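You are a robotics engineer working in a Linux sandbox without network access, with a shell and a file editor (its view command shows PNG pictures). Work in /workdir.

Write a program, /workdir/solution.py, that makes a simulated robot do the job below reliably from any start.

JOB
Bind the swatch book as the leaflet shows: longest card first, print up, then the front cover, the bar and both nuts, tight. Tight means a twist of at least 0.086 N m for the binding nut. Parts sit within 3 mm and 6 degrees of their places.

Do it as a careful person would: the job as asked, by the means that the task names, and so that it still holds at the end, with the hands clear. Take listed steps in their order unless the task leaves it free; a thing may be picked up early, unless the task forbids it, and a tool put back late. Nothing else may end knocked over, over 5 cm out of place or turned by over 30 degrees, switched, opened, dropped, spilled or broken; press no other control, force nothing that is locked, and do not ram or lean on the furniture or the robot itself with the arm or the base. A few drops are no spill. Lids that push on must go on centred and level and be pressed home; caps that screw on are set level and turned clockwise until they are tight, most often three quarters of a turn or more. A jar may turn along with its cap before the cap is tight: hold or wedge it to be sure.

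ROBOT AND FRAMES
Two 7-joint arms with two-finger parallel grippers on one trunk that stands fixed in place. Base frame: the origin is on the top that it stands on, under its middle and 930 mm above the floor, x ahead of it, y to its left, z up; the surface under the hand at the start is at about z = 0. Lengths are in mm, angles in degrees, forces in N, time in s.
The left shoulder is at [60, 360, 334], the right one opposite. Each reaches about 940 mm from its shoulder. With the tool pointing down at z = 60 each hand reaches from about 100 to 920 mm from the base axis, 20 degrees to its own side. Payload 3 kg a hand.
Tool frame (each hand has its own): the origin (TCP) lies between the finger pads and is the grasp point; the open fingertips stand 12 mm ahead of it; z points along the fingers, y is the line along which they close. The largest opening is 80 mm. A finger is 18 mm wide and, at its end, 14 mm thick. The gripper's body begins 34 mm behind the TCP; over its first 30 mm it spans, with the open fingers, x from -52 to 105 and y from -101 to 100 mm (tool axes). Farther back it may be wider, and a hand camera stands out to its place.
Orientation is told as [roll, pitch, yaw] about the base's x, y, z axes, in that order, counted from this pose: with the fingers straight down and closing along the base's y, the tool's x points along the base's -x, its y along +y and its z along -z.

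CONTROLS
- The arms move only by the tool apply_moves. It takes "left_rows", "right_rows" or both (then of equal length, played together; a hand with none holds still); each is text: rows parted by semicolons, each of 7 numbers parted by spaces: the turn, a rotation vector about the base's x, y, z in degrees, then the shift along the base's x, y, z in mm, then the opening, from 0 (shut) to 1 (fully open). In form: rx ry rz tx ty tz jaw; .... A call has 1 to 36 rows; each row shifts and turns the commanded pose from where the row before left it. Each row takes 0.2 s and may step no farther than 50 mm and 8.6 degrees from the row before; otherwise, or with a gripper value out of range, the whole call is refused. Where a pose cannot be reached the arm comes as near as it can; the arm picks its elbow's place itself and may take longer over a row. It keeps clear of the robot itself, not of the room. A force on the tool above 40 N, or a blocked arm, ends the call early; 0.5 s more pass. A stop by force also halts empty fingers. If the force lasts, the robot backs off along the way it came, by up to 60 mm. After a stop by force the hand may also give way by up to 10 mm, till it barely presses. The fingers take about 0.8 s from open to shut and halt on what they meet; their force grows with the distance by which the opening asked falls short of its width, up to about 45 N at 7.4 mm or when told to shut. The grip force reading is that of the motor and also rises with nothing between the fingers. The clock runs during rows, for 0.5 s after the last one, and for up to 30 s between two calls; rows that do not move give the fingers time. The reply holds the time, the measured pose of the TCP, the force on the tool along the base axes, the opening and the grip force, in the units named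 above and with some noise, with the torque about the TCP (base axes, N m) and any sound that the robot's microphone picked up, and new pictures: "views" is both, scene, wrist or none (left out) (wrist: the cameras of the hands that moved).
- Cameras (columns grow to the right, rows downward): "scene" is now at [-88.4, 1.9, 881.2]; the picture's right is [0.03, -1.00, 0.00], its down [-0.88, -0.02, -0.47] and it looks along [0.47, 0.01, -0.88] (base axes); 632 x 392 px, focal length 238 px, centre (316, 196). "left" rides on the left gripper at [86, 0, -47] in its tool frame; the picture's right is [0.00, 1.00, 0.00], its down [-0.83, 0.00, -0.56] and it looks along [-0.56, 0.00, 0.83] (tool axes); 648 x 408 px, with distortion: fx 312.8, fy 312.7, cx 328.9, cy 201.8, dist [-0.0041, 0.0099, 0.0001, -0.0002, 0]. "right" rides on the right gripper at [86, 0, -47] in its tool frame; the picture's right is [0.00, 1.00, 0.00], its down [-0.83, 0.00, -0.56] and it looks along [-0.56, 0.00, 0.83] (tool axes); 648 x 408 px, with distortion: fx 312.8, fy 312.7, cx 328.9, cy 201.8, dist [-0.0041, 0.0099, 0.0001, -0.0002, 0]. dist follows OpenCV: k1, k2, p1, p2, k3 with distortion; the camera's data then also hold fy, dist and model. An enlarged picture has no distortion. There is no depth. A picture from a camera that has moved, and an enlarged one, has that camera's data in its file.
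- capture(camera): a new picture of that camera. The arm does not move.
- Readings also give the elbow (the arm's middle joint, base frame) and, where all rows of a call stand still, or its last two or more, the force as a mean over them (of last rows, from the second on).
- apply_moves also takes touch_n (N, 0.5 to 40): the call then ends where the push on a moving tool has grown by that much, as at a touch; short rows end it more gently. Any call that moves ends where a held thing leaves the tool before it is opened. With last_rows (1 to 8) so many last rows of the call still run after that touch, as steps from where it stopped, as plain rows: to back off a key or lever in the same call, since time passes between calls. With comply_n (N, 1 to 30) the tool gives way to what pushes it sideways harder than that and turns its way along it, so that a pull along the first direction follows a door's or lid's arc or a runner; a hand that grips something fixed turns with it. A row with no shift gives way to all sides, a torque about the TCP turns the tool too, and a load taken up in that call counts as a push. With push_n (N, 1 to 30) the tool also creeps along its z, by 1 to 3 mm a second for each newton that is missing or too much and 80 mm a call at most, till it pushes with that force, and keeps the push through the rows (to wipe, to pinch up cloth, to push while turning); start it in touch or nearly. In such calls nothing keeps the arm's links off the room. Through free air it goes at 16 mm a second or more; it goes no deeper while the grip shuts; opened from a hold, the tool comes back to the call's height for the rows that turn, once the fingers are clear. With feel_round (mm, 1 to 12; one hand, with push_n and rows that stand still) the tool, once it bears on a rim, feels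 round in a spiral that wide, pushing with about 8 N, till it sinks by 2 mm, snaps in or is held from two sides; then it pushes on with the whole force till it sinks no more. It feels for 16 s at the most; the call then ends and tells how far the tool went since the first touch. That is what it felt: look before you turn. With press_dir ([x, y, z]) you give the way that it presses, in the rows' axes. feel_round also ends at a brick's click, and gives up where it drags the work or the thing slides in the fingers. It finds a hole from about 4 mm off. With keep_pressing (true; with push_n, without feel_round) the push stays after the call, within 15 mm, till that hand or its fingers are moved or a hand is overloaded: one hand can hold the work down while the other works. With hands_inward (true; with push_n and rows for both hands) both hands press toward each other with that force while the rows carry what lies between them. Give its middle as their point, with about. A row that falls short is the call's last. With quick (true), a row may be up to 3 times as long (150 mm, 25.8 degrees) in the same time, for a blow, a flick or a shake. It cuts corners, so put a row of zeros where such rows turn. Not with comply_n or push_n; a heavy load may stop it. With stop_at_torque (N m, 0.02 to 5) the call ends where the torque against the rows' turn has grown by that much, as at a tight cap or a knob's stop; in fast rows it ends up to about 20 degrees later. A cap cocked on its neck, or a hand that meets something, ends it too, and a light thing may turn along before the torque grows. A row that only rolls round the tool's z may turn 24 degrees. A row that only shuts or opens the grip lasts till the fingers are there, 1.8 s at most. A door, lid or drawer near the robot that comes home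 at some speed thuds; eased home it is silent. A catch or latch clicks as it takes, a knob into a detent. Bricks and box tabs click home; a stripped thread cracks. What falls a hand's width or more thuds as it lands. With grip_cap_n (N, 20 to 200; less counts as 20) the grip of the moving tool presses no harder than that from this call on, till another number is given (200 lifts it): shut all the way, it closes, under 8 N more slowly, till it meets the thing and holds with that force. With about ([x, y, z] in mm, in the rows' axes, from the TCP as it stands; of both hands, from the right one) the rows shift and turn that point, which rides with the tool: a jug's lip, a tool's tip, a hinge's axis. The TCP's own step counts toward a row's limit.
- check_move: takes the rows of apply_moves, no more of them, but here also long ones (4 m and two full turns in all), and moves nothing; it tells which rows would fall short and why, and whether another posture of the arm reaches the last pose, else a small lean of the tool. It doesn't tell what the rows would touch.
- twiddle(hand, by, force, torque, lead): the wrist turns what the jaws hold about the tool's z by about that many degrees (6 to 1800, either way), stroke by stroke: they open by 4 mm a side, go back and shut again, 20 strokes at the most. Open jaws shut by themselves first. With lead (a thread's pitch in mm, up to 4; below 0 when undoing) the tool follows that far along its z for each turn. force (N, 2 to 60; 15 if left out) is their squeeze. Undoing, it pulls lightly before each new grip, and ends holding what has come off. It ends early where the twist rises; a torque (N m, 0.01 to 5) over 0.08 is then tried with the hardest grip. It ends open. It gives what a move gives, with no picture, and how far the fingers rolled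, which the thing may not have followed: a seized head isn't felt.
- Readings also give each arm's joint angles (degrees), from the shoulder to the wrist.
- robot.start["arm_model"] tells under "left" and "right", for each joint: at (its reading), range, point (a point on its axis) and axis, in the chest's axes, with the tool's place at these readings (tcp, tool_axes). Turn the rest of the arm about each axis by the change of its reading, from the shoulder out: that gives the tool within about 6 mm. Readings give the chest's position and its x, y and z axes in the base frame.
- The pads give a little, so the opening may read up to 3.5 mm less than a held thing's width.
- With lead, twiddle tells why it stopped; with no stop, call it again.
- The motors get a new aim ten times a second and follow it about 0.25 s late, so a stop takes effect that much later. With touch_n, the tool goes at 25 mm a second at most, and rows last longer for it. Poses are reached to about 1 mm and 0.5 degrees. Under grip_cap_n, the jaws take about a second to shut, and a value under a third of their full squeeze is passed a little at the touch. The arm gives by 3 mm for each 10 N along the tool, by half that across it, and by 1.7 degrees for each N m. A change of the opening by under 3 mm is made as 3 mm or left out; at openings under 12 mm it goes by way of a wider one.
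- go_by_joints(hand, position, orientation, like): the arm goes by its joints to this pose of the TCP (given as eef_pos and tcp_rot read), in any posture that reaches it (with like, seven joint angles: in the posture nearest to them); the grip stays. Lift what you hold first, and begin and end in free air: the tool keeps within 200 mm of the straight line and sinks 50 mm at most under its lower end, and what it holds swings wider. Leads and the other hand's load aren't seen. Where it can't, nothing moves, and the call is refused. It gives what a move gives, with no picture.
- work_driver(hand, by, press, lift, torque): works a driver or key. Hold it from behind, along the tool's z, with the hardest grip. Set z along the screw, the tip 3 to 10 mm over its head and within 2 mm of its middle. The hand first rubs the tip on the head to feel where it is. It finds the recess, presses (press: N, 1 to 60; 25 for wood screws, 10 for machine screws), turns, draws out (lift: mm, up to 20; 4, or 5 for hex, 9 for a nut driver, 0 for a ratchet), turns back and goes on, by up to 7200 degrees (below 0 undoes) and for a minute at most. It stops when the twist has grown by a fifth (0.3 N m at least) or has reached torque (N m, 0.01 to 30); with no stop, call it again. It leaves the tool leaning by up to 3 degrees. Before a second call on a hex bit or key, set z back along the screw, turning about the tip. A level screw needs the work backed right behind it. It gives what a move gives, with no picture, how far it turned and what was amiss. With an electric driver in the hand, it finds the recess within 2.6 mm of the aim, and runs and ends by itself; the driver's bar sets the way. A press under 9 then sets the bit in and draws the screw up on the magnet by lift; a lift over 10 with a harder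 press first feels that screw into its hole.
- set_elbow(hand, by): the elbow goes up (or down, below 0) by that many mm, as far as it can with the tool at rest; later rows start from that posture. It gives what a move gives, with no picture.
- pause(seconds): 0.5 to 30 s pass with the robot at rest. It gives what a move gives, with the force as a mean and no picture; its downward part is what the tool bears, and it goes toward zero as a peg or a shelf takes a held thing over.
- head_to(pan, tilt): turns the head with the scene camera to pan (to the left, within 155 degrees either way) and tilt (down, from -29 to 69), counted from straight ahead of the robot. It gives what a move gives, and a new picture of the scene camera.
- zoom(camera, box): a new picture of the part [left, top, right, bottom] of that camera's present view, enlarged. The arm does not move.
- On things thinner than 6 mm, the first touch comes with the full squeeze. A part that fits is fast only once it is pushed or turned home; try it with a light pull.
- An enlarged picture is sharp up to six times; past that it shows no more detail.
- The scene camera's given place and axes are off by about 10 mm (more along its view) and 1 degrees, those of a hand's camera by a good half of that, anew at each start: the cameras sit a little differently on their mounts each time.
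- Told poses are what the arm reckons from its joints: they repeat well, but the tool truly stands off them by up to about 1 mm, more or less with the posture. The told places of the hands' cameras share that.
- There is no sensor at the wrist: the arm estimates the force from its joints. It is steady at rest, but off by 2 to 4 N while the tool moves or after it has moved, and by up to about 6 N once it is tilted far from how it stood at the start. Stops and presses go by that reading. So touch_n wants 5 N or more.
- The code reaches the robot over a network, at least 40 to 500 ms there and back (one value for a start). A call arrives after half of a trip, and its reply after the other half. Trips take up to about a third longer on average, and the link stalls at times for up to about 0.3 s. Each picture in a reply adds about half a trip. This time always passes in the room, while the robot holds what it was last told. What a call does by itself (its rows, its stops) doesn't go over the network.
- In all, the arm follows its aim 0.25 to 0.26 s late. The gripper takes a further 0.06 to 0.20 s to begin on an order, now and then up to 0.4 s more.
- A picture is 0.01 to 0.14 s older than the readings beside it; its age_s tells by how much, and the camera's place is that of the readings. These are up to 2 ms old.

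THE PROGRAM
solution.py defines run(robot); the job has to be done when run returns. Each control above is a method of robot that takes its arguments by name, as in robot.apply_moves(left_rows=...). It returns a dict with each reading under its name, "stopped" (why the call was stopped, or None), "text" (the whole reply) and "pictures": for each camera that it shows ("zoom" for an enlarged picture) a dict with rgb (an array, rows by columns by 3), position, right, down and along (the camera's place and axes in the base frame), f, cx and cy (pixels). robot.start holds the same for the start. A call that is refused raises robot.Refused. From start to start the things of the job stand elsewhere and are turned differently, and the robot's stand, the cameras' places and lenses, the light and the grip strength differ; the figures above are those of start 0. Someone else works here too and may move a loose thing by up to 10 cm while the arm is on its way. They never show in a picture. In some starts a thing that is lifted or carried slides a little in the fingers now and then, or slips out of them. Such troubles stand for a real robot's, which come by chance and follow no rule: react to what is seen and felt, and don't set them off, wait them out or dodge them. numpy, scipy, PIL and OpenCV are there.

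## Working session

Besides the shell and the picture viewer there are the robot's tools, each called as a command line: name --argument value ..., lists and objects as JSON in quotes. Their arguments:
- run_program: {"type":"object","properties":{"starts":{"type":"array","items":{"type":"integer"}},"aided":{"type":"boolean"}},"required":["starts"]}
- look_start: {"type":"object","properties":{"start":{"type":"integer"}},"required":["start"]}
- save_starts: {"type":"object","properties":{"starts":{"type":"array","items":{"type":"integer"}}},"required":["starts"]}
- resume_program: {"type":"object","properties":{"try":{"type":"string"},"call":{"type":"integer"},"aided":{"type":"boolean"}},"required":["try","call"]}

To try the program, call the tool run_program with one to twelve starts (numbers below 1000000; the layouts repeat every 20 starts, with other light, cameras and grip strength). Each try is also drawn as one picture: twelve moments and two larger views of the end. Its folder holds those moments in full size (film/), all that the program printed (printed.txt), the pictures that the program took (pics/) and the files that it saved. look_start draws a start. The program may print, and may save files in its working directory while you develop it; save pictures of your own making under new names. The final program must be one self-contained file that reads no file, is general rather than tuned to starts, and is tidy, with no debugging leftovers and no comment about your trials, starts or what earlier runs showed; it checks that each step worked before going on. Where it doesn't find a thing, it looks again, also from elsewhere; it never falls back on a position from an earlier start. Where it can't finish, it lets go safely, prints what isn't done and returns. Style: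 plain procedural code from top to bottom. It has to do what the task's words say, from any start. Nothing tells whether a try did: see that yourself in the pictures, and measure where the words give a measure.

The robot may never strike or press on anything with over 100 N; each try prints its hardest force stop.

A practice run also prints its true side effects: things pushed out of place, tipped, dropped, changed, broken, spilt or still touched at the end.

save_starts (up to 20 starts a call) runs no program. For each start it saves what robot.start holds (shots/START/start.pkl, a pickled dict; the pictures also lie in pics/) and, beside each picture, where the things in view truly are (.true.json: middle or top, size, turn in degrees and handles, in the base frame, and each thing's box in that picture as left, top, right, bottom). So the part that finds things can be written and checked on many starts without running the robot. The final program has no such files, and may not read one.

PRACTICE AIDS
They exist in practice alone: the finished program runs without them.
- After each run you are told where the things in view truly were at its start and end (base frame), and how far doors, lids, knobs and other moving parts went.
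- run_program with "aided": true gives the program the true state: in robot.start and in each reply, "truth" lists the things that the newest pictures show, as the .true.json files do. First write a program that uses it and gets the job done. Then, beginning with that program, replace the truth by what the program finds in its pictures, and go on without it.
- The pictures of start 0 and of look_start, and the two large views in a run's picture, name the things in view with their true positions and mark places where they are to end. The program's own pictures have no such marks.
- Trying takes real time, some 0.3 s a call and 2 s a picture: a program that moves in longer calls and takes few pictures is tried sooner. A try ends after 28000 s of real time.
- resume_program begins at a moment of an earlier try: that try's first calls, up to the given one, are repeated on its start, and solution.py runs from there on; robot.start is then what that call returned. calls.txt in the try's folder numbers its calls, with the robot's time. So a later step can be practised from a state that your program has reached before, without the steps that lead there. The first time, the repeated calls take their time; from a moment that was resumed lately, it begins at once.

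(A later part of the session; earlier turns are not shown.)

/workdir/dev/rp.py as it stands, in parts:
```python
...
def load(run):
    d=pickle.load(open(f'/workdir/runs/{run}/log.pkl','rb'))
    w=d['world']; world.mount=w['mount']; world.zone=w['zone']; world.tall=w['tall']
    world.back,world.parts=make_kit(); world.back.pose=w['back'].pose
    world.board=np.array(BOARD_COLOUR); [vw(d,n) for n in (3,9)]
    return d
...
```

```bash
cd /workdir; for s in 45 46 47 48 49 50 51; do echo "== $s"; grep -E 'twiddle|tighten|END' runs/016_start$s/trace.txt | sed -E "s/\{'by.*0.8\}//; s/the twist at the wrist//" | cut -c1-190; done
```

```text
== 45
#210 390.6 twiddle   [395.7, -44.0, 62.7] [-0.2, -0.3, -101.4] F [-2.3, 2.7, 0.6] w 30.7  ['fingers rolled: 1000.0']
#214 460.5 twiddle   [396.0, -44.9, 59.5] [0.0, 0.3, -100.1] F [-1.7, 3.0, 1.2] w 31.0  ['fingers rolled: 1000.0']
#218 495.9 twiddle   [395.8, -44.6, 60.5] [-0.3, 0.2, 37.9] F [-0.7, 1.1, -0.5] w 31.0  rose to the torque asked for ['fingers rolled: 182.0']
    tighten =========== outer nut True [396.8 -44.7  56.8] [-0.  -0.   0.1] T[396.0, -45.0, 53.0] 84.0 0 T[505.0, -73.0, 17.0] -90.0 0 (0.9s)
#248 603.0 twiddle   [348.5, -45.1, 62.1] [-0.2, -0.1, -100.7] F [0.5, 1.4, -0.5] w 30.7  ['fingers rolled: 1000.0']
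#252 673.4 twiddle   [348.3, -45.6, 59.2] [-0.2, -0.3, -100.6] F [0.2, 1.2, -0.6] w 31.0  ['fingers rolled: 1000.0']
#256 706.3 twiddle   [348.5, -44.6, 59.8] [-0.5, -0.2, 39.7] F [0.9, 3.0, 0.5] w 31.0  rose to the torque asked for ['fingers rolled: 180.0']
    tighten =========== inner nut True [348.9 -44.7  57.5] [0.  0.  0.1] T[397.0, -45.0, 53.0] 85.0 0 T[349.0, -45.0, 53.0] -125.0 0 (0.6s)
#262 727.0 twiddle   [397.3, -44.6, 61.5] [0.0, -0.2, -23.8] F [-0.5, 2.5, -1.0] w 31.0  rose to the torque asked for ['fingers rolled: 21.0']
    tighten =========== outer nut True [397.  -44.2  57.6] [0.  0.  0.1] T[397.0, -45.0, 53.0] 83.0 0 T[349.0, -45.0, 53.0] -124.0 0 (0.1s)
#268 746.4 twiddle   [348.7, -44.4, 60.6] [-0.2, -0.2, -3.5] F [0.6, 0.6, -0.4] w 31.3  rose to the torque asked for ['fingers rolled: 2.0']
    tighten =========== inner nut True [349.  -44.6  58. ] [0.  0.  0.1] T[397.0, -45.0, 53.0] 83.0 0 T[349.0, -45.0, 53.0] -124.0 0 (0.1s)
END T[397.0, -45.0, 53.0] 83.0 0 T[349.0, -45.0, 53.0] -124.0 0
END T[397.0, -45.0, 53.0] 83.0 0 T[349.0, -45.0, 53.0] -124.0 0
== 46
#171 350.1 twiddle   [396.0, 4.8, 63.1] [-0.2, -0.2, -90.4] F [-0.3, 0.9, 1.4] w 30.9  ['fingers rolled: 990.0']
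#175 420.6 twiddle   [395.6, 4.8, 61.2] [-0.4, -0.5, -90.7] F [0.3, -0.9, 1.3] w 30.9  ['fingers rolled: 990.0']
#179 464.6 twiddle   [396.1, 4.9, 60.7] [0.2, -0.2, 67.0] F [1.4, 0.8, 2.3] w 29.9  rose to the torque asked for ['fingers rolled: 274.0']
    tighten =========== outer nut True [395.5   4.6  59. ] [-0.   0.   0.1] T[505.0, 33.0, 17.0] -90.0 0 T[396.0, 5.0, 53.0] 114.0 0 (1.1s)
#209 576.1 twiddle   [347.9, 4.6, 62.9] [-0.4, 0.2, -90.0] F [1.1, -0.1, 0.7] w 31.2  ['fingers rolled: 990.0']
#213 647.3 twiddle   [348.0, 4.3, 61.5] [-0.1, -0.1, -90.4] F [0.6, 0.7, 1.4] w 31.1  ['fingers rolled: 990.0']
#217 680.5 twiddle   [348.1, 4.7, 61.2] [-0.1, -0.2, 21.7] F [1.0, 1.3, 2.9] w 30.8  rose to the torque asked for ['fingers rolled: 196.0']
    tighten =========== inner nut True [347.5   4.8  59.2] [0.  0.  0.1] T[349.0, 5.0, 53.0] -113.0 0 T[397.0, 5.0, 53.0] 134.0 0 (0.6s)
#223 700.6 twiddle   [395.1, 4.6, 61.2] [0.1, 0.0, -4.1] F [1.2, -1.0, 1.3] w 29.9  rose to the torque asked for ['fingers rolled: 2.0']
    tighten =========== outer nut True [395.5   4.4  58.9] [0.  0.  0.1] T[349.0, 4.0, 53.0] -113.0 0 T[397.0, 4.0, 53.0] 134.0 0 (0.1s)
#229 720.4 twiddle   [347.0, 4.9, 61.5] [0.0, -0.2, -11.3] F [0.4, 0.9, 1.4] w 30.8  rose to the torque asked for ['fingers rolled: 2.0']
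    tighten =========== inner nut True [347.4   4.7  58.6] [0.  0.  0.1] T[348.0, 5.0, 53.0] -116.0 0 T[396.0, 5.0, 53.0] 134.0 0 (0.1s)
END T[348.0, 5.0, 53.0] -116.0 0 T[396.0, 5.0, 53.0] 134.0 0
END T[348.0, 5.0, 53.0] -116.0 0 T[396.0, 5.0, 53.0] 134.0 0
== 47
#182 377.4 twiddle   [396.8, 5.0, 63.3] [-0.3, 0.8, -90.6] F [2.3, -0.9, 1.0] w 31.2  ['fingers rolled: 990.0']
#186 448.2 twiddle   [396.7, 4.4, 62.3] [-0.3, -0.6, -90.0] F [1.3, -2.7, -0.4] w 31.2  ['fingers rolled: 990.0']
#190 481.9 twiddle   [396.7, 4.6, 61.1] [0.0, 0.4, 36.1] F [2.5, -1.3, -0.6] w 30.8  rose to the torque asked for ['fingers rolled: 170.0']
    tighten =========== outer nut True [397.1   4.4  58.2] [-0. -0. -0.] T[396.0, 5.0, 53.0] -99.0 0 T[514.0, -14.0, 17.0] 77.0 0 (1.0s)
#210 576.3 twiddle   [348.9, 4.4, 63.2] [0.1, 0.1, -90.3] F [0.4, -1.6, 0.5] w 29.6  ['fingers rolled: 990.0']
#214 646.8 twiddle   [348.8, 5.0, 60.3] [-0.2, 0.1, -90.8] F [1.9, -0.8, 0.5] w 29.6  ['fingers rolled: 990.0']
#218 680.0 twiddle   [348.4, 5.1, 60.9] [-0.4, -0.1, 45.1] F [2.2, -1.6, 0.1] w 29.6  rose to the torque asked for ['fingers rolled: 170.0']
    tighten =========== inner nut True [349.    5.1  58.4] [ 0.  0. -0.] T[396.0, 5.0, 53.0] -98.0 0 T[348.0, 5.0, 53.0] 60.0 0 (0.7s)
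#224 700.6 twiddle   [397.0, 4.9, 60.9] [-0.1, -0.2, -8.1] F [3.1, -2.7, 0.5] w 30.8  rose to the torque asked for ['fingers rolled: 2.0']
    tighten =========== outer nut True [397.    5.2  58.1] [ 0.  0. -0.] T[397.0, 5.0, 53.0] -113.0 0 T[349.0, 5.0, 53.0] 60.0 0 (0.2s)
#230 720.6 twiddle   [348.6, 5.9, 61.0] [0.0, -0.1, -16.4] F [2.3, -1.2, -1.4] w 30.8  rose to the torque asked for ['fingers rolled: 1.0']
    tighten =========== inner nut True [349.    5.1  58.5] [ 0.  0. -0.] T[397.0, 5.0, 53.0] -113.0 0 T[349.0, 5.0, 53.0] 59.0 0 (0.2s)
END T[397.0, 5.0, 53.0] -113.0 0 T[349.0, 5.0, 53.0] 59.0 0
END T[397.0, 5.0, 53.0] -113.0 0 T[349.0, 5.0, 53.0] 59.0 0
== 48
#216 463.5 twiddle   [395.9, 4.3, 63.5] [0.0, -0.5, -91.2] F [0.6, -0.9, 0.8] w 31.0  ['fingers rolled: 990.0']
#220 534.9 twiddle   [396.0, 4.8, 60.5] [-0.4, -0.5, -90.4] F [-0.8, -0.4, -0.5] w 30.1  ['fingers rolled: 990.0']
#224 568.6 twiddle   [395.8, 4.7, 60.5] [0.5, 0.0, 50.6] F [-0.4, -0.5, -1.3] w 31.0  rose to the torque asked for ['fingers rolled: 171.0']
    tighten =========== outer nut True [396.6   5.2  57.6] [0. 0. 0.] T[396.0, 5.0, 53.0] -101.0 0 T[493.0, -42.0, 17.0] -105.0 0 (0.7s)
#248 674.2 twiddle   [348.4, 4.8, 62.5] [0.1, 0.2, -89.9] F [0.3, -1.0, 0.9] w 29.8  ['fingers rolled: 990.0']
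#252 745.0 twiddle   [348.7, 5.1, 61.6] [-0.1, 0.4, -91.0] F [0.2, -1.3, -0.9] w 29.8  ['fingers rolled: 990.0']
#256 779.1 twiddle   [347.8, 4.5, 60.6] [0.1, -0.1, 45.0] F [-1.3, 0.3, 0.1] w 29.8  rose to the torque asked for ['fingers rolled: 171.0']
    tighten =========== inner nut True [348.5   4.9  57.7] [-0.  0.  0.] T[396.0, 6.0, 53.0] -101.0 0 T[348.0, 5.0, 53.0] -120.0 0 (0.7s)
#262 801.3 twiddle   [396.6, 5.0, 61.7] [0.0, -0.3, -3.5] F [0.4, -1.4, -1.2] w 29.8  rose to the torque asked for ['fingers rolled: 2.0']
    tighten =========== outer nut True [396.6   5.   58.1] [-0.  0.  0.] T[396.0, 5.0, 53.0] -107.0 0 T[348.0, 5.0, 53.0] -120.0 0 (0.2s)
#268 823.3 twiddle   [348.8, 4.9, 61.3] [0.0, 0.1, -12.3] F [-0.5, -0.5, 0.2] w 30.7  rose to the torque asked for ['fingers rolled: 2.0']
    tighten =========== inner nut True [348.5   5.1  57.7] [-0. -0.  0.] T[396.0, 5.0, 53.0] -107.0 0 T[348.0, 5.0, 53.0] -119.0 0 (0.2s)
END T[396.0, 5.0, 53.0] -107.0 0 T[348.0, 5.0, 53.0] -119.0 0
END T[396.0, 5.0, 53.0] -107.0 0 T[348.0, 5.0, 53.0] -119.0 0
== 49
#172 409.2 twiddle   [346.6, 54.2, 64.2] [-0.6, 0.1, -81.4] F [0.8, 0.2, 1.5] w 31.2  ['fingers rolled: 980.0']
#176 479.7 twiddle   [346.3, 54.9, 61.0] [0.0, 0.9, -80.4] F [-0.1, -0.4, 2.3] w 30.9  ['fingers rolled: 980.0']
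#180 514.6 twiddle   [346.5, 55.4, 60.6] [0.0, -0.1, -1.5] F [-0.3, -1.2, 0.9] w 30.9  rose to the torque asked for ['fingers rolled: 228.0']
    tighten =========== outer nut True [346.8  55.5  57.5] [-0.   0.  -0.1] T[346.0, 55.0, 53.0] -106.0 0 T[471.0, 15.0, 17.0] -77.0 0 (0.9s)
#202 620.1 twiddle   [298.4, 54.9, 62.9] [-0.6, 0.2, -80.5] F [0.1, -1.5, 1.0] w 29.9  ['fingers rolled: 980.0']
#206 691.8 twiddle   [298.2, 54.4, 59.9] [0.1, -0.6, -80.1] F [-0.3, -0.7, 1.6] w 31.0  ['fingers rolled: 980.0']
#210 725.8 twiddle   [297.5, 55.2, 61.1] [-0.1, -0.5, 8.9] F [0.1, -0.8, 2.2] w 30.9  rose to the torque asked for ['fingers rolled: 213.0']
    tighten =========== inner nut True [298.7  55.4  57.2] [-0.   0.  -0.1] T[346.0, 56.0, 53.0] -106.0 0 T[298.0, 55.0, 53.0] -96.0 0 (0.6s)
#216 747.1 twiddle   [347.3, 55.3, 61.5] [0.0, 0.2, -6.0] F [-2.0, -0.8, 0.9] w 29.9  rose to the torque asked for ['fingers rolled: 2.0']
    tighten =========== outer nut True [346.7  55.6  57.2] [-0.  -0.  -0.1] T[346.0, 56.0, 53.0] -111.0 0 T[298.0, 55.0, 53.0] -96.0 0 (0.1s)
#222 770.2 twiddle   [298.6, 55.4, 60.5] [0.0, 0.1, -25.4] F [0.2, -1.0, 1.1] w 30.9  rose to the torque asked for ['fingers rolled: 22.0']
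    tighten =========== inner nut True [298.7  55.7  57.9] [-0.   0.  -0.1] T[346.0, 56.0, 53.0] -111.0 0 T[298.0, 55.0, 53.0] -98.0 0 (0.1s)
END T[346.0, 56.0, 53.0] -111.0 0 T[298.0, 55.0, 53.0] -98.0 0
END T[346.0, 56.0, 53.0] -111.0 0 T[298.0, 55.0, 53.0] -98.0 0
== 50
#190 396.7 twiddle   [396.1, 4.8, 60.9] [0.0, 0.4, -90.5] F [-0.6, 0.0, 1.7] w 30.1  ['fingers rolled: 990.0']
#194 467.2 twiddle   [396.1, 5.5, 60.5] [0.8, 0.4, -90.8] F [0.6, 1.5, 1.7] w 31.0  ['fingers rolled: 990.0']
#198 501.3 twiddle   [396.0, 4.7, 61.0] [0.0, 0.5, 51.1] F [-1.0, -0.1, 1.2] w 31.0  rose to the torque asked for ['fingers rolled: 171.0']
    tighten =========== outer nut True [395.8   4.7  59.5] [-0.   0.   0.5] T[505.0, 33.0, 17.0] -90.0 0 T[396.0, 5.0, 53.0] -101.0 0 (1.0s)
#217 596.4 twiddle   [348.1, 5.4, 62.3] [-0.1, 0.3, -90.6] F [-0.8, -0.2, 1.2] w 31.0  ['fingers rolled: 990.0']
#221 666.7 twiddle   [348.1, 4.5, 60.4] [0.0, 0.7, -90.3] F [-1.0, -0.2, 1.0] w 31.0  ['fingers rolled: 990.0']
#225 700.5 twiddle   [347.9, 5.1, 60.2] [0.0, 0.0, 38.6] F [0.2, 0.2, 0.6] w 30.6  rose to the torque asked for ['fingers rolled: 171.0']
    tighten =========== inner nut True [347.7   5.   59.5] [0.  0.  0.5] T[348.0, 5.0, 53.0] -99.0 0 T[396.0, 5.0, 53.0] -100.0 0 (0.6s)
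#231 721.8 twiddle   [395.4, 5.3, 61.2] [0.0, 0.0, -5.4] F [-0.7, 0.0, 1.4] w 29.8  rose to the torque asked for ['fingers rolled: 2.0']
    tighten =========== outer nut True [395.6   4.9  58.9] [-0.   0.   0.5] T[348.0, 5.0, 53.0] -99.0 0 T[396.0, 5.0, 53.0] -110.0 0 (0.1s)
#237 742.3 twiddle   [346.9, 5.2, 61.2] [-0.1, -0.1, -5.9] F [0.8, -0.8, 0.3] w 29.8  rose to the torque asked for ['fingers rolled: 1.0']
    tighten =========== inner nut True [347.6   5.1  58.9] [0.  0.  0.5] T[348.0, 5.0, 53.0] -110.0 0 T[396.0, 5.0, 53.0] -110.0 0 (0.1s)
END T[348.0, 5.0, 53.0] -110.0 0 T[396.0, 5.0, 53.0] -110.0 0
END T[348.0, 5.0, 53.0] -110.0 0 T[396.0, 5.0, 53.0] -110.0 0
== 51
#186 360.6 twiddle   [395.3, -95.6, 64.4] [0.4, 0.0, -110.4] F [-1.9, -0.4, -0.1] w 29.7  ['fingers rolled: 1010.0']
#190 430.1 twiddle   [395.1, -95.1, 59.9] [-0.2, 0.0, -111.0] F [-0.5, 0.4, 1.0] w 31.1  ['fingers rolled: 1010.0']
#194 462.9 twiddle   [395.7, -94.5, 61.4] [-0.1, -0.3, 77.2] F [-0.4, -0.2, 0.5] w 30.8  rose to the torque asked for ['fingers rolled: 139.0']
    tighten =========== outer nut True [395.9 -94.8  58.1] [-0.  0.  0.] T[495.0, -80.0, 17.0] -157.0 0 T[396.0, -95.0, 53.0] -28.0 0 (1.1s)
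#214 554.9 twiddle   [347.4, -95.5, 62.8] [-0.4, 0.2, -100.1] F [-1.0, -0.5, 0.4] w 30.8  ['fingers rolled: 1000.0']
#218 625.5 twiddle   [347.1, -95.3, 60.5] [-0.4, -0.3, -100.4] F [-1.7, -0.4, -0.4] w 30.8  ['fingers rolled: 1000.0']
#222 658.5 twiddle   [347.2, -94.9, 61.4] [0.0, 0.2, 48.8] F [-1.6, 0.2, 0.0] w 30.8  rose to the torque asked for ['fingers rolled: 180.0']
    tighten =========== inner nut True [347.8 -94.9  57.9] [-0.  0.  0.] T[347.0, -95.0, 53.0] -176.0 0 T[395.0, -95.0, 53.0] -27.0 0 (0.6s)
#228 679.4 twiddle   [395.5, -95.1, 61.0] [0.0, -0.2, -22.5] F [-0.2, -0.4, 0.7] w 30.8  rose to the torque asked for ['fingers rolled: 9.0']
    tighten =========== outer nut True [395.9 -95.1  57.6] [-0.  0.  0.] T[347.0, -95.0, 53.0] -176.0 0 T[395.0, -95.0, 53.0] -37.0 0 (0.2s)
#234 699.1 twiddle   [348.5, -95.0, 61.1] [-0.1, -0.1, -13.3] F [-1.0, -0.4, 0.7] w 30.8  rose to the torque asked for ['fingers rolled: 2.0']
    tighten =========== inner nut True [347.8 -94.8  57.6] [-0.  0.  0.] T[347.0, -95.0, 53.0] -178.0 0 T[395.0, -94.0, 53.0] -37.0 0 (0.2s)
END T[347.0, -95.0, 53.0] -178.0 0 T[395.0, -94.0, 53.0] -37.0 0
END T[347.0, -95.0, 53.0] -178.0 0 T[395.0, -94.0, 53.0] -37.0 0
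```

```bash
cd /workdir && for s in 45 46 47 48 49 50 51 52; do echo "== $s"; grep -E 'None|False|hunt|stopped|sound|hear' runs/016_start$s/trace.txt | cut -c1-150 | head -24; done
```

```text
== 45
#26 48.6 apply_m 1 {'touch_n': 8.0} [381.8, -44.6, 50.9] [0.2, 0.5, -0.1] F [-0.4, 2.6, 0.2] w 47.3 stopped in row 1 (right hand): the force on the to
#42 72.7 apply_m 1 {'touch_n': 8.0} [382.0, -45.3, 51.5] [0.1, -0.2, -0.2] F [0.1, 1.9, -0.2] w 47.0 stopped in row 1 (right hand): the force on the t
#118 184.1 apply_m 1 {'touch_n': 8.0} [382.0, -44.6, 51.2] [0.2, -0.1, -0.3] F [0.1, 0.9, 1.7] w 47.0 stopped in row 1 (right hand): the force on the 
#126 195.4 apply_m 2 {'touch_n': 8.0} [486.7, 145.9, 87.1] [0.6, 20.1, 0.4] F [0.0, 2.3, 1.7] w 60.0 stopped in row 1 (right hand): the force on the t
#127 196.5 apply_m 2 {'touch_n': 8.0} [487.2, 145.8, 86.5] [1.1, 20.1, 0.7] F [1.7, 3.3, 1.4] w 60.0 stopped in row 1 (right hand): the force on the t
#132 208.6 apply_m 2 {'touch_n': 8.0} [476.7, 146.0, 82.0] [-0.6, 0.4, -179.8] F [-0.3, 0.6, 1.6] w 60.0 stopped in row 1 (right hand): the force on t
#133 209.8 apply_m 2 {'touch_n': 8.0} [476.4, 145.5, 81.1] [-1.0, 0.2, -179.4] F [0.1, 3.6, 0.4] w 60.0 stopped in row 1 (right hand): the force on th
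#169 269.1 apply_m 1 {'touch_n': 8.0} [381.6, -44.9, 52.4] [-0.3, -0.1, 0.3] F [0.2, 0.6, 0.9] w 47.3 stopped in row 1 (right hand): the force on the 
#183 290.5 apply_m 1 {'touch_n': 8.0} [373.6, -45.9, 71.1] [0.1, 9.9, 90.1] F [-1.0, 0.8, 0.3] w 71.9 stopped in row 1 (right hand): the force on the 
#186 293.4 apply_m 1 {'touch_n': 8.0} [372.9, -45.2, 59.0] [0.1, 9.9, 90.2] F [-0.5, 3.0, 0.8] w 71.9 stopped in row 1 (right hand): the force on the 
#187 294.4 apply_m 1 {'touch_n': 8.0} [372.9, -45.2, 59.0] [0.1, 9.9, 90.2] F [-0.5, 2.4, 1.4] w 71.9 stopped in row 1 (right hand): the force on the 
#188 297.8 apply_m 4 {'push_n': 5, 'feel_round': 2, 'press_dir': [0, 0, -1]} [372.9, -45.0, 51.8] [0.1, 9.9, 90.2] F [-0.1, 2.1, 0.7] w 71.9 stopped i
    track inner nut None T[396.0, -45.0, 53.0] 84.0 0 T[505.0, -73.0, 17.0] -90.0 0 (0.0s)
    hunt inner nut [504.8 -72.9  23.1] [ 0. -0. -0.] T[396.0, -45.0, 53.0] 84.0 0 T[505.0, -73.0, 17.0] -90.0 0 (0.2s)
#231 518.1 apply_m 1 {'touch_n': 8.0} [349.9, -44.7, 71.2] [-0.1, -0.3, 30.2] F [-0.3, 2.7, 0.8] w 19.4 stopped in row 1 (right hand): the force on th
#239 528.2 apply_m 1 {'touch_n': 8.0} [350.2, -44.0, 69.8] [0.7, 5.9, 30.0] F [1.9, 1.0, -1.5] w 19.1 stopped in row 1 (right hand): the force on the 
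== 46
#101 167.9 apply_m 1 {'touch_n': 8.0} [382.0, 4.3, 51.5] [0.1, 0.4, 0.0] F [-0.9, -0.2, 1.0] w 47.5 stopped in row 1 (right hand): the force on the to
#115 194.1 apply_m 1 {'touch_n': 8.0} [320.2, 4.3, 62.8] [0.0, 20.1, -179.5] F [1.6, -1.1, 1.4] w 47.5 stopped in row 1 (right hand): the force on the
#148 252.1 apply_m 1 {'touch_n': 8.0} [371.9, 4.5, 59.1] [-0.2, 9.7, 90.2] F [-0.2, 0.3, 1.0] w 71.8 stopped in row 1 (right hand): the force on the t
    track inner nut None T[463.0, 81.0, 17.0] -89.0 0 (0.0s)
    track inner nut None T[463.0, 81.0, 17.0] -89.0 0 T[396.0, 5.0, 53.0] 115.0 0 (0.0s)
    hunt inner nut [461.7  81.4  26. ] [-0.8  0.6 -0. ] T[463.0, 81.0, 17.0] -89.0 0 T[396.0, 5.0, 53.0] 115.0 0 (0.2s)
#201 502.6 apply_m 1 {'touch_n': 8.0} [347.1, 4.6, 65.4] [0.0, 0.4, 0.1] F [0.8, 0.4, 2.0] w 19.5 stopped in row 1 (right hand): the force on the tool
== 47
#26 51.0 apply_m 1 {'touch_n': 8.0} [382.1, 5.8, 51.9] [0.3, -0.1, 0.5] F [0.9, -0.5, -0.6] w 47.5 stopped in row 1 (right hand): the force on the too
#27 52.1 apply_m 1 {'touch_n': 8.0} [382.2, 6.0, 51.7] [0.3, -0.2, 0.5] F [1.2, -1.1, -0.2] w 47.1 stopped in row 1 (right hand): the force on the too
#28 57.9 apply_m 4 {'push_n': 5, 'feel_round': 2, 'press_dir': [0, 0, -1]} [383.3, 4.5, 27.6] [-0.2, 0.2, 0.5] F [1.3, -0.5, 0.5] w 47.1 stopped in ro
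#58 105.8 apply_m 1 {'touch_n': 8.0} [383.9, 5.4, 51.8] [-0.3, 0.3, 0.1] F [0.6, -0.1, 0.6] w 47.1 stopped in row 1 (right hand): the force on the too
#59 106.9 apply_m 1 {'touch_n': 8.0} [383.9, 5.5, 51.5] [-0.3, 0.3, 0.1] F [0.4, -0.6, -0.5] w 47.1 stopped in row 1 (right hand): the force on the to
#60 111.4 apply_m 4 {'push_n': 5, 'feel_round': 2, 'press_dir': [0, 0, -1]} [383.5, 5.7, 33.0] [0.0, 0.2, 0.1] F [1.0, -1.5, 2.3] w 47.1 stopped in ro
#118 205.9 apply_m 1 {'touch_n': 8.0} [322.1, 4.6, 63.5] [0.1, 20.0, -179.8] F [1.6, -1.6, -0.5] w 47.1 stopped in row 1 (right hand): the force on th
#128 220.4 apply_m 1 {'touch_n': 8.0} [322.3, 5.5, 51.4] [0.4, 16.0, -179.7] F [1.0, -0.7, -0.2] w 47.1 stopped in row 1 (right hand): the force on th
#130 229.4 apply_m 4 {'push_n': 5, 'feel_round': 2, 'press_dir': [0, 0, -1]} [322.4, 6.2, 45.9] [1.3, 13.7, 179.4] F [0.8, -1.4, 0.8] w 47.1 stopped i
== 48
#101 190.8 apply_m 1 {'touch_n': 8.0} [383.1, 6.2, 50.1] [-0.2, -0.1, -0.4] F [-0.5, -2.7, -0.7] w 47.0 stopped in row 1 (right hand): the force on th
#111 208.4 apply_m 1 {'touch_n': 8.0} [383.1, 5.2, 50.8] [-0.2, -6.0, 0.0] F [0.2, 0.0, 0.2] w 47.0 stopped in row 1 (right hand): the force on the to
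#119 220.7 apply_m 2 {'touch_n': 8.0} [487.1, 196.2, 86.1] [1.1, 19.8, 0.6] F [-0.3, -0.8, 0.3] w 60.2 stopped in row 1 (right hand): the force on the
#120 222.2 apply_m 2 {'touch_n': 8.0} [487.4, 196.0, 85.9] [1.2, 19.6, 0.5] F [0.3, -0.6, 0.3] w 60.2 stopped in row 1 (right hand): the force on the 
#124 228.8 apply_m 2 {'touch_n': 8.0} [486.2, 194.8, 81.6] [0.2, 0.3, -0.1] F [-0.4, -0.2, -0.2] w 60.2 stopped in row 1 (right hand): the force on th
#125 230.2 apply_m 2 {'touch_n': 8.0} [486.6, 195.0, 80.5] [0.7, 0.2, 0.1] F [-0.5, -2.5, 2.5] w 60.2 stopped in row 1 (right hand): the force on the 
#129 241.2 apply_m 2 {'touch_n': 8.0} [477.5, 195.5, 81.2] [-0.7, 0.0, 179.8] F [-0.4, -0.9, 2.4] w 60.2 stopped in row 1 (right hand): the force on t
#130 242.7 apply_m 2 {'touch_n': 8.0} [477.9, 195.0, 80.3] [-1.0, -0.1, 179.9] F [-0.5, -2.3, 1.2] w 60.2 stopped in row 1 (right hand): the force on 
#135 252.5 apply_m 2 {'touch_n': 8.0} [457.3, 195.5, 81.0] [-0.9, 0.3, -179.8] F [-0.7, -0.4, 1.6] w 60.2 stopped in row 1 (right hand): the force on 
#136 254.2 apply_m 2 {'touch_n': 8.0} [457.1, 195.4, 79.8] [-1.4, 0.1, -179.8] F [-2.2, -2.3, 1.4] w 60.2 stopped in row 1 (right hand): the force on 
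#147 275.2 apply_m 1 {'touch_n': 8.0} [320.7, 5.2, 64.0] [0.1, 20.1, 179.8] F [-0.3, -1.6, 0.5] w 47.4 stopped in row 1 (right hand): the force on the
#161 298.9 apply_m 1 {'touch_n': 8.0} [321.1, 4.5, 51.1] [-0.2, 14.3, 179.7] F [-1.0, -0.8, 1.3] w 47.4 stopped in row 1 (right hand): the force on th
#177 332.0 apply_m 1 {'touch_n': 8.0} [382.0, 4.8, 51.9] [-0.2, 0.1, 0.1] F [-0.9, -1.2, -0.1] w 47.4 stopped in row 1 (right hand): the force on the 
#193 360.4 apply_m 1 {'touch_n': 8.0} [372.5, 4.4, 58.9] [0.2, 9.7, 90.3] F [-0.3, -0.8, -0.7] w 71.7 stopped in row 1 (right hand): the force on the 
#208 388.6 apply_m 1 {'touch_n': 8.0} [395.7, 5.9, 65.7] [0.0, -0.3, -29.7] F [-0.9, -2.3, 0.7] w 19.2 stopped in row 1 (right hand): the force on the
#238 594.5 apply_m 1 {'touch_n': 8.0} [349.3, 5.3, 72.5] [2.6, 1.1, 0.2] F [-0.9, -1.2, -0.7] w 18.9 stopped in row 1 (right hand): the force on the t
#239 595.9 apply_m 1 {'touch_n': 8.0} [349.8, 5.7, 72.4] [2.9, 0.6, 0.3] F [-0.4, -1.0, 0.2] w 18.9 stopped in row 1 (right hand): the force on the to
#240 600.1 apply_m 4 {'push_n': 5, 'feel_round': 2, 'press_dir': [0, 0, -1]} [347.6, 5.2, 66.0] [2.2, 0.6, 0.3] F [-0.8, -1.1, 1.1] w 18.9 stopped in 
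== 49
#71 146.4 apply_m 1 {'touch_n': 8.0} [332.5, 54.9, 50.9] [-0.3, 0.3, -0.3] F [-0.7, -0.5, 0.3] w 47.0 stopped in row 1 (right hand): the force on the 
#134 274.9 apply_m 1 {'touch_n': 8.0} [331.5, 55.9, 52.1] [-0.3, 0.4, 0.0] F [-1.1, -0.6, 1.3] w 47.4 stopped in row 1 (right hand): the force on the 
#192 537.9 apply_m 1 {'touch_n': 8.0} [299.0, 56.4, 71.6] [0.0, 0.0, -0.1] F [0.2, -1.4, 1.4] w 19.0 stopped in row 1 (right hand): the force on the t
#193 539.5 apply_m 1 {'touch_n': 8.0} [298.8, 56.4, 71.6] [0.0, 0.0, -0.2] F [-0.1, -0.8, 1.5] w 19.0 stopped in row 1 (right hand): the force on the 
#194 544.3 apply_m 4 {'push_n': 5, 'feel_round': 2, 'press_dir': [0, 0, -1]} [297.7, 54.3, 65.9] [0.6, -0.2, -0.2] F [-0.9, 0.3, 0.6] w 19.0 stopped i
== 50
#26 54.4 apply_m 1 {'touch_n': 8.0} [382.8, 5.7, 28.0] [0.2, -0.3, 0.3] F [0.0, 0.0, 1.9] w 47.0 stopped in row 1 (right hand): the force on the tool 
#60 112.0 apply_m 2 {'touch_n': 8.0} [346.5, -185.1, 49.1] [-0.2, 0.1, 0.7] F [0.7, 0.4, 1.3] w 31.7 stopped in row 1 (right hand): the held thing lef
    measure_held None (0.0s)
#89 160.2 apply_m 1 {'touch_n': 8.0} [382.0, 5.1, 51.7] [0.0, -0.2, 0.9] F [0.4, -0.7, -0.3] w 47.0 stopped in row 1 (right hand): the force on the to
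#105 185.3 apply_m 1 {'touch_n': 8.0} [381.7, 5.7, 51.6] [-0.1, 0.4, 0.4] F [0.6, 0.6, 0.1] w 47.0 stopped in row 1 (right hand): the force on the too
#121 213.1 apply_m 1 {'touch_n': 8.0} [380.7, 5.8, 51.0] [0.2, 0.2, 0.1] F [1.3, 0.9, 1.0] w 47.0 stopped in row 1 (right hand): the force on the tool
#135 239.9 apply_m 1 {'touch_n': 8.0} [320.3, 4.3, 63.2] [-0.2, 19.9, -179.3] F [-1.5, 0.1, 0.3] w 47.4 stopped in row 1 (right hand): the force on th
== 51
#71 114.8 apply_m 1 {'touch_n': 8.0} [381.7, -94.4, 50.9] [-0.2, 0.1, -0.2] F [-0.6, 0.3, -0.9] w 47.0 stopped in row 1 (right hand): the force on the
#146 228.0 apply_m 1 {'touch_n': 8.0} [381.5, -95.7, 52.6] [0.2, -0.1, 0.0] F [-1.6, -0.1, 1.2] w 47.5 stopped in row 1 (right hand): the force on the
#162 250.8 apply_m 1 {'touch_n': 8.0} [372.5, -96.2, 59.1] [-0.2, 9.8, 90.2] F [-0.7, -0.5, 0.6] w 71.8 stopped in row 1 (right hand): the force on th
#163 251.7 apply_m 1 {'touch_n': 8.0} [372.6, -95.1, 58.4] [-0.2, 9.8, 90.2] F [-0.7, -0.7, -0.4] w 71.8 stopped in row 1 (right hand): the force on t
#164 266.6 apply_m 4 {'push_n': 5, 'feel_round': 2, 'press_dir': [0, 0, -1]} [372.5, -94.4, 51.9] [0.2, 9.8, 90.3] F [-1.0, -1.0, 0.2] w 71.8 stopped 
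== 52
#26 52.0 apply_m 1 {'touch_n': 8.0} [381.6, -95.8, 51.5] [0.2, 0.4, -0.4] F [0.5, 2.4, -0.6] w 47.2 stopped in row 1 (right hand): the force on the to
#115 196.2 apply_m 1 {'touch_n': 8.0} [321.6, -94.5, 63.9] [-0.5, 20.3, 179.3] F [-1.5, 1.5, -0.6] w 47.4 stopped in row 1 (right hand): the force on 
#118 199.6 apply_m 1 {'touch_n': 8.0} [321.3, -94.5, 51.6] [-0.2, 20.2, 179.4] F [0.6, 1.7, 1.2] w 47.4 stopped in row 1 (right hand): the force on th
#128 214.9 apply_m 1 {'touch_n': 8.0} [322.3, -95.0, 52.0] [-0.6, 14.9, 179.5] F [-0.1, 3.0, -0.5] w 47.4 stopped in row 1 (right hand): the force on 
#129 216.0 apply_m 1 {'touch_n': 8.0} [322.5, -94.9, 51.8] [-0.6, 14.9, 179.5] F [-0.1, 2.9, 0.1] w 47.4 stopped in row 1 (right hand): the force on t
    place =========== front cover False book [371.9 -95.3  15. ] [ 0.   0.  -0.1] (2.1s)
```

```bash
cd /workdir && sed -n '/^#112 /,/^#160 /p' runs/016_start52/trace.txt | sed -E "s/stopped in row . .right hand.: the force on the tool.*/STOP/; s/apply_m //; s/\{'views': 'wrist'\}/LOOK/; s/\{'touch_n': 8.0\}/T/" | cut -c1-140
```

```text
#112 191.6 2 T [425.6, 94.4, 75.7] [0.1, 20.1, -180.0] F [-0.4, 2.1, -0.6] w 47.4  
#113 193.5 6  [321.0, -95.1, 76.3] [0.1, 20.1, -179.9] F [-0.5, 1.2, -0.6] w 47.4  
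#114 194.4 1 LOOK [321.4, -95.0, 76.4] [0.0, 20.2, -179.9] F [-1.1, 2.4, -0.2] w 47.4  
    measure_held [-51.1   0.1   5.3] [ -0.1  20.2 179.7] (0.1s)
#115 196.2 1 T [321.6, -94.5, 63.9] [-0.5, 20.3, 179.3] F [-1.5, 1.5, -0.6] w 47.4 STOP
#116 197.2 1 T [320.4, -96.1, 59.6] [0.4, 20.2, -179.9] F [0.2, 2.3, -1.1] w 47.4  
#117 198.1 1 LOOK [320.5, -96.0, 59.7] [0.4, 20.2, -179.9] F [0.1, 2.3, -1.3] w 47.4  
    measure_held [-51.1   0.1   5.1] [ -0.   20.1 179.7] (0.0s)
#118 199.6 1 T [321.3, -94.5, 51.6] [-0.2, 20.2, 179.4] F [0.6, 1.7, 1.2] w 47.4 STOP
#119 200.5 1 T [321.1, -95.6, 49.2] [-0.2, 20.3, 179.9] F [0.2, 1.5, 0.8] w 47.4  
#120 201.4 1 LOOK [321.1, -95.6, 49.2] [-0.2, 20.2, 179.9] F [0.2, 1.0, 0.9] w 47.4  
    measure_held [-50.4   0.1   5.1] [  0.   14.8 179.8] (2.0s)
#121 205.2 1 T [321.4, -96.0, 76.2] [-0.2, 20.3, 179.8] F [-0.7, 2.1, -0.1] w 47.4  
#122 206.3 1  [321.3, -95.0, 76.1] [0.3, 20.1, 179.7] F [0.0, 1.4, -0.2] w 47.4  
#123 207.2 1 LOOK [321.4, -95.0, 76.1] [0.2, 20.1, 179.7] F [0.5, 1.6, -0.1] w 47.4  
    measure_held [-50.5   0.    5. ] [ -0.5  14.9 179.7] (1.9s)
#124 210.1 1  [321.5, -95.2, 75.9] [-0.7, 14.8, 179.5] F [-0.3, 0.9, -1.3] w 47.4  
#125 211.0 1 LOOK [321.5, -95.1, 75.8] [-0.6, 14.9, 179.5] F [-0.3, 1.1, -1.4] w 47.4  
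    measure_held [-50.5   0.1   5. ] [ -0.5  14.9 179.6] (0.0s)
#126 212.5 1 T [321.5, -94.7, 59.1] [-0.6, 14.9, 179.5] F [-1.6, 2.1, -0.7] w 47.4  
#127 213.4 1 LOOK [321.5, -94.9, 59.2] [-0.6, 14.9, 179.5] F [-1.5, 1.9, -0.5] w 47.4  
    measure_held [-50.4   0.1   5.1] [ -0.5  14.9 179.7] (0.1s)
#128 214.9 1 T [322.3, -95.0, 52.0] [-0.6, 14.9, 179.5] F [-0.1, 3.0, -0.5] w 47.4 STOP
#129 216.0 1 T [322.5, -94.9, 51.8] [-0.6, 14.9, 179.5] F [-0.1, 2.9, 0.1] w 47.4 STOP
#130 233.9 4 {'push_n': 5, 'feel_round': 2, 'press_dir': [0, 0, -1]} [320.6, -96.0, 45.5] [-1.5, 15.1, 179.4] F [2.8, 2.5, 5.9] w 47.4  ['th
#131 234.8 1 LOOK [320.6, -96.0, 45.5] [-1.5, 15.1, 179.5] F [2.9, 2.5, 5.9] w 47.4  
    measure_held [-44.6  -0.3   4.6] [ -1.8  12.8 179.5] (2.0s)
#132 238.4 1  [320.6, -96.1, 45.6] [-1.5, 15.0, 179.5] F [-0.7, 1.9, 0.0] w 60.4  
    choose_grip [10.  0.  9.] [ 0. -0.  0.] (0.0s)
#133 244.3 26  [381.6, -95.7, 106.9] [0.1, 0.1, 0.6] F [-1.6, 1.0, -0.1] w 60.4  
#134 245.2 1 LOOK [381.5, -95.9, 106.9] [0.1, 0.1, 0.8] F [-1.9, 0.6, 0.1] w 60.4  
    track yellow card [359.5 -95.3  35.3] [-0.  -0.1  0.1] T[359.0, -95.0, 34.0] -90.0 0 (0.0s)
    place =========== yellow card True book [371.9 -95.3  15. ] [ 0.   0.  -0.1] (6.7s)
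    choose_grip [10.  0.  4.] [ 0. -0.  0.] (0.0s)
#135 247.5 6  [297.7, -206.8, 90.4] [0.1, -0.1, 0.3] F [0.4, 1.9, 0.0] w 60.4  
#136 248.4 1 LOOK [297.8, -206.7, 90.4] [0.0, -0.1, 0.3] F [0.3, 1.6, -0.3] w 60.4  
    track front cover [ 280.2 -207.2   22. ] [-0.  -0.1 -0.1] T[280.0, -207.0, 21.0] -90.0 0 (0.0s)
    choose_grip [10.  0.  4.] [ 0. -0.  0.] (0.0s)
#137 249.4 2 T [297.6, -207.7, 86.1] [0.0, -0.1, 0.3] F [-0.2, 1.4, 0.3] w 60.4  
#138 250.3 2 T [297.7, -207.7, 86.2] [0.0, -0.1, 0.3] F [-0.3, 1.7, 0.1] w 60.4  
#139 251.2 1 LOOK [297.7, -207.7, 86.2] [0.0, -0.1, 0.3] F [-0.3, 1.6, 0.2] w 60.4  
    track front cover [ 280.2 -207.2   21.8] [-0.  -0.3 -0. ] T[280.0, -207.0, 21.0] -90.0 0 (0.0s)
    choose_grip [0. 0. 4.] [  0.  -0. 180.] (0.0s)
#140 253.5 25  [295.9, -207.3, 90.1] [0.2, -0.1, 35.7] F [-1.7, -0.4, -0.6] w 60.4  
#141 254.4 1 LOOK [296.0, -207.4, 90.1] [0.1, -0.1, 35.6] F [-1.7, -0.3, -0.5] w 60.4  
    track front cover [ 280.2 -207.2   22. ] [-0.  -0.1 -0. ] T[280.0, -207.0, 21.0] -90.0 0 (0.0s)
    choose_grip [0. 0. 4.] [  0.  -0. 180.] (0.0s)
#142 255.5 19  [296.0, -207.4, 90.1] [0.2, -0.1, 35.6] F [-1.7, -0.3, -0.9] w 60.4  
#143 256.4 19 T [296.0, -207.3, 90.1] [0.2, -0.1, 35.6] F [-1.6, -0.4, -0.7] w 60.4  
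#144 257.3 19 T [296.0, -207.4, 90.1] [0.2, -0.1, 35.6] F [-1.8, -0.3, -0.8] w 60.4  
#145 258.2 1 LOOK [296.0, -207.4, 90.1] [0.2, -0.1, 35.6] F [-1.5, -0.5, -0.7] w 60.4  
    track front cover [ 279.9 -207.3   22.2] [-0.  -0.2 -0.1] T[280.0, -207.0, 21.0] -90.0 0 (0.0s)
    choose_grip [-16.4   0.    4. ] [  0.  -0. 180.] (0.0s)
#146 259.4 19  [296.0, -207.4, 90.1] [0.2, -0.1, 35.6] F [-1.8, -0.3, -0.5] w 60.4  
#147 260.2 1 LOOK [296.0, -207.4, 90.1] [0.2, -0.1, 35.6] F [-1.7, -0.1, -0.9] w 60.4  
    track front cover [ 280.1 -207.2   22. ] [-0.  -0.1 -0. ] T[280.0, -207.0, 21.0] -90.0 0 (0.0s)
    choose_grip [-16.4   0.    4. ] [  0.  -0. 180.] (0.0s)
#148 261.3 19  [296.0, -207.4, 90.1] [0.2, -0.1, 35.6] F [-1.5, -0.3, -0.8] w 60.4  
#149 262.2 19 T [296.0, -207.4, 90.1] [0.2, -0.1, 35.6] F [-1.7, -0.2, -0.9] w 60.4  
#150 263.1 19 T [296.0, -207.4, 90.1] [0.2, -0.1, 35.6] F [-1.7, -0.5, -0.9] w 60.4  
#151 264.1 1 LOOK [296.0, -207.4, 90.1] [0.2, -0.1, 35.6] F [-1.5, -0.4, -0.8] w 60.4  
    track front cover [ 280.  -207.2   22.1] [-0.  -0.1 -0.1] T[280.0, -207.0, 21.0] -90.0 0 (0.0s)
    choose_grip [-32.8   0.    4. ] [  0.  -0. 180.] (0.0s)
#152 265.2 19  [296.0, -207.4, 90.1] [0.2, -0.1, 35.6] F [-1.7, -0.2, -0.8] w 60.4  
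#153 266.2 1 LOOK [296.0, -207.4, 90.1] [0.2, -0.1, 35.6] F [-1.6, -0.2, -0.9] w 60.4  
    track front cover [ 280.  -207.2   22.1] [-0.  -0.1 -0. ] T[280.0, -207.0, 21.0] -90.0 0 (0.0s)
    choose_grip [-32.8   0.    4. ] [  0.  -0. 180.] (0.0s)
#154 267.3 19  [296.0, -207.4, 90.1] [0.2, -0.1, 35.6] F [-1.7, -0.2, -0.8] w 60.4  
#155 268.2 19 T [296.0, -207.4, 90.1] [0.2, -0.1, 35.6] F [-1.8, -0.5, -0.7] w 60.4  
#156 269.1 19 T [296.0, -207.4, 90.1] [0.2, -0.1, 35.6] F [-1.5, -0.4, -1.0] w 60.4  
#157 270.0 1 LOOK [296.0, -207.4, 90.1] [0.2, -0.1, 35.6] F [-1.6, -0.4, -0.8] w 60.4  
    track front cover [ 280.  -207.2   22.1] [-0.  -0.1 -0.1] T[280.0, -207.0, 21.0] -90.0 0 (0.0s)
    choose_grip [-16.4   0.    4. ] [  0.  20. 180.] (0.0s)
#158 273.3 19  [280.6, -207.2, 90.1] [0.0, 12.5, 124.3] F [-0.3, 1.1, 0.8] w 60.4  
#159 274.2 1 LOOK [280.7, -207.1, 90.2] [0.0, 12.5, 124.1] F [-0.5, 0.9, 0.8] w 60.4  
    track front cover [ 280.4 -207.    21.8] [ 0.  -0.1 -0.1] T[280.0, -207.0, 21.0] -90.0 0 (0.0s)
    choose_grip [0. 0. 4.] [  0.  20. 180.] (0.0s)
#160 275.9 8  [281.1, -206.9, 90.3] [0.0, 13.2, 131.0] F [0.2, 2.1, -0.4] w 60.4  
```

```bash
cd /workdir && export OMP_NUM_THREADS=1; grep -n '^13[5-9]\|^14[0-2]' runs/016_start52/calls.txt | cut -c1-300; cat > /tmp/t.py <<'E'
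import pickle,numpy as np
np.set_printoptions(precision=0,suppress=True,linewidth=200)
for run,rg in (('016_start52',range(100,142)),('016_start51',range(108,145))):
    d=pickle.load(open(f'runs/{run}/log.pkl','rb')); print(run); last=None
    for n in rg:
        o=d['log'][n-1][2]; j=np.array(o['right_joint angles'])
        if last is None or abs(j-last).max()>4: print(n,np.array(o['right_eef_pos']),np.array(o['right_tcp_rot']),j,np.array(o['right_elbow']))
        last=j
print(list(o.keys())); m=d['start']['arm_model']['right']; print(m)
E
python3 /tmp/t.py
```

```text
135:135 247.5 s apply_moves
136:136 248.4 s apply_moves
137:137 249.4 s apply_moves
138:138 250.3 s apply_moves
139:139 251.2 s apply_moves
140:140 253.5 s apply_moves
141:141 254.4 s apply_moves
142:142 255.5 s apply_moves
016_start52
100 [382. -95.  57.] [ 0.  0. -0.] [ 65.  16. -21. 151.  24.  15.  22.] [ 155. -225.  616.]
105 [382. -95. 107.] [ 0. -0. -0.] [ 72.   6. -31. 153.   8.  22.  34.] [ 133. -273.  640.]
107 [426.  96.  90.] [   0.   20. -180.] [ 67.  27. -15. 126. -31.  18. -97.] [ 165. -172.  580.]
109 [426.  95.  26.] [   0.   20. -180.] [ 68.  36. -17. 123. -34.  12. -92.] [ 178. -137.  541.]
112 [426.  94.  76.] [   0.   20. -180.] [ 66.  29. -15. 126. -33.  17. -95.] [ 170. -166.  573.]
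113 [321. -95.  76.] [   0.   20. -180.] [ 95.  14. -55. 157. -83.   2. -55.] [ 116. -234.  630.]
115 [322. -94.  64.] [ -0.  20. 179.] [ 96.  20. -56. 153. -94.  -3. -41.] [ 111. -202.  615.]
118 [321. -94.  52.] [ -0.  20. 179.] [  93.   23.  -51.  150. -104.   -4.  -29.] [ 117. -185.  604.]
121 [321. -96.  76.] [ -0.  20. 180.] [ 99.  15. -59. 157. -84.   1. -54.] [ 111. -227.  628.]
124 [322. -95.  76.] [ -1.  15. 180.] [ 86.  11. -47. 160. -61.   1. -78.] [ 128. -249.  634.]
126 [322. -95.  59.] [ -1.  15. 180.] [ 88.  17. -48. 158. -63.  -4. -74.] [ 127. -216.  619.]
130 [321. -96.  46.] [ -2.  15. 179.] [ 94.  25. -54. 157. -67. -12. -68.] [ 115. -177.  599.]
133 [382. -96. 107.] [0. 0. 1.] [ 90.   8. -48. 153.  16.  22.  27.] [ 121. -260.  639.]
135 [ 298. -207.   90.] [ 0. -0.  0.] [ 86. -13. -69. 173. -48.  17.  64.] [ 134. -409.  648.]
140 [ 296. -207.   90.] [ 0. -0. 36.] [ 86. -14. -68. 174. -48.  17.  29.] [ 133. -411.  648.]
016_start51
108 [426.  96.  90.] [   0.   20. -180.] [  95.   34.  -39.  127.   11.   16. -128.] [  92. -126.  559.]
109 [426.  95.  26.] [ -0.  20. 180.] [  88.   42.  -31.  125.   13.    9. -128.] [113. -98. 522.]
112 [426.  96.  75.] [ -0.  20. 180.] [  93.   36.  -37.  127.   12.   14. -128.] [  96. -119.  552.]
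113 [321. -96.  77.] [ -0.  20. 180.] [ 116.   19.  -57.  167.   10.   -8. -128.] [  58. -198.  618.]
115 [321. -95.  59.] [  -1.   20. -180.] [ 105.   22.  -47.  166.    7.  -12. -125.] [  74. -179.  606.]
117 [321. -96.  75.] [  -1.   20. -180.] [ 114.   20.  -55.  167.    9.   -9. -128.] [  62. -196.  616.]
120 [322. -94.  76.] [ -0.  15. 180.] [ 108.   14.  -54.  166.    7.   -3. -130.] [  83. -219.  628.]
122 [322. -96.  58.] [ -1.  15. 180.] [  95.   17.  -41.  165.    5.   -7. -128.] [ 101. -203.  618.]
124 [322. -96.  76.] [ -1.  15. 180.] [ 107.   14.  -52.  166.    7.   -4. -130.] [  86. -219.  628.]
127 [322. -94.  75.] [ -0.  12. 180.] [ 102.   12.  -50.  165.    5.    0. -131.] [  96. -229.  631.]
129 [323. -95.  59.] [  -0.   12. -180.] [  90.   15.  -37.  164.    5.   -3. -132.] [ 110. -214.  622.]
131 [322. -95.  48.] [  -0.   12. -180.] [  84.   17.  -32.  163.    5.   -5. -131.] [ 120. -204.  615.]
134 [382. -95. 109.] [-0. -0.  0.] [127.  40. -79. 148.  65.  44.  -4.] [  -7. -138.  565.]
136 [ 298. -206.   90.] [-0.  0. -0.] [146.  34. -91. 170.  74.  36. -15.] [ -42. -192.  595.]
138 [ 297. -207.   26.] [ 0.  0. -0.] [120.  37. -61. 163.  95.  32. -31.] [  12. -133.  564.]
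141 [ 296. -207.   76.] [ 0. -0. -0.] [140.  28. -84. 169.  76.  28. -18.] [  -4. -198.  610.]
142 [383. -95.  76.] [ 0.  0. -0.] [118.  38. -68. 146.  67.  39.  -7.] [  25. -130.  563.]
144 [382. -95.  59.] [ 0.  0. -0.] [115.  40. -64. 146.  70.  38.  -9.] [  32. -121.  554.]
['stopped', 'time_s', 'left_eef_pos', 'left_tcp_rot', 'left_force', 'left_wrist_torque', 'left_grip_width', 'left_gripper_force', 'left_joint angles', 'left_elbow', 'right_eef_pos', 'right_tcp_rot', 'right_force', 'right_wrist_torque', 'right_grip_width', 'right_gripper_force', 'right_joint angles', 'right_elbow', "right joints allow a turn about the tool's z of", 'chest position', 'chest axes', 'head pan, tilt', 'truth', 'pictures']
{'at': [0.6, -18.36, 2.46, 136.93, 0.9, 61.43, 2.44], 'range': [[-164.0, 164.0], [-99.0, 99.0], [-164.0, 164.0], [6.0, 174.0], [-164.0, 164.0], [-33.0, 179.0], [-209.0, 119.0]], 'point': [[60.0, -360.0, 0.0], [60.0, -360.0, 0.0], [-39.5, -361.0, 299.9], [38.6, -356.7, 325.9], [414.9, -338.9, 214.7], [414.9, -338.9, 214.7], [502.8, -335.0, 107.6]], 'axis': [[0.0, 0.0, 1.0], [-0.0104, 0.9999, 0.0], [-0.315, -0.0033, 0.9491], [-0.0512, 0.9986, -0.0135], [0.8773, 0.0385, -0.4784], [-0.0437, 0.999, 0.0002], [-0.0001, 0.0002, -1.0]], 'slides': [False, False, False, False, False, False, False], 'tcp': [502.8, -335.0, 7.6], 'tool_axes': [[-1.0, -0.0011, 0.0001], [-0.0011, 1.0, 0.0002], [-0.0001, 0.0002, -1.0]]}
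```

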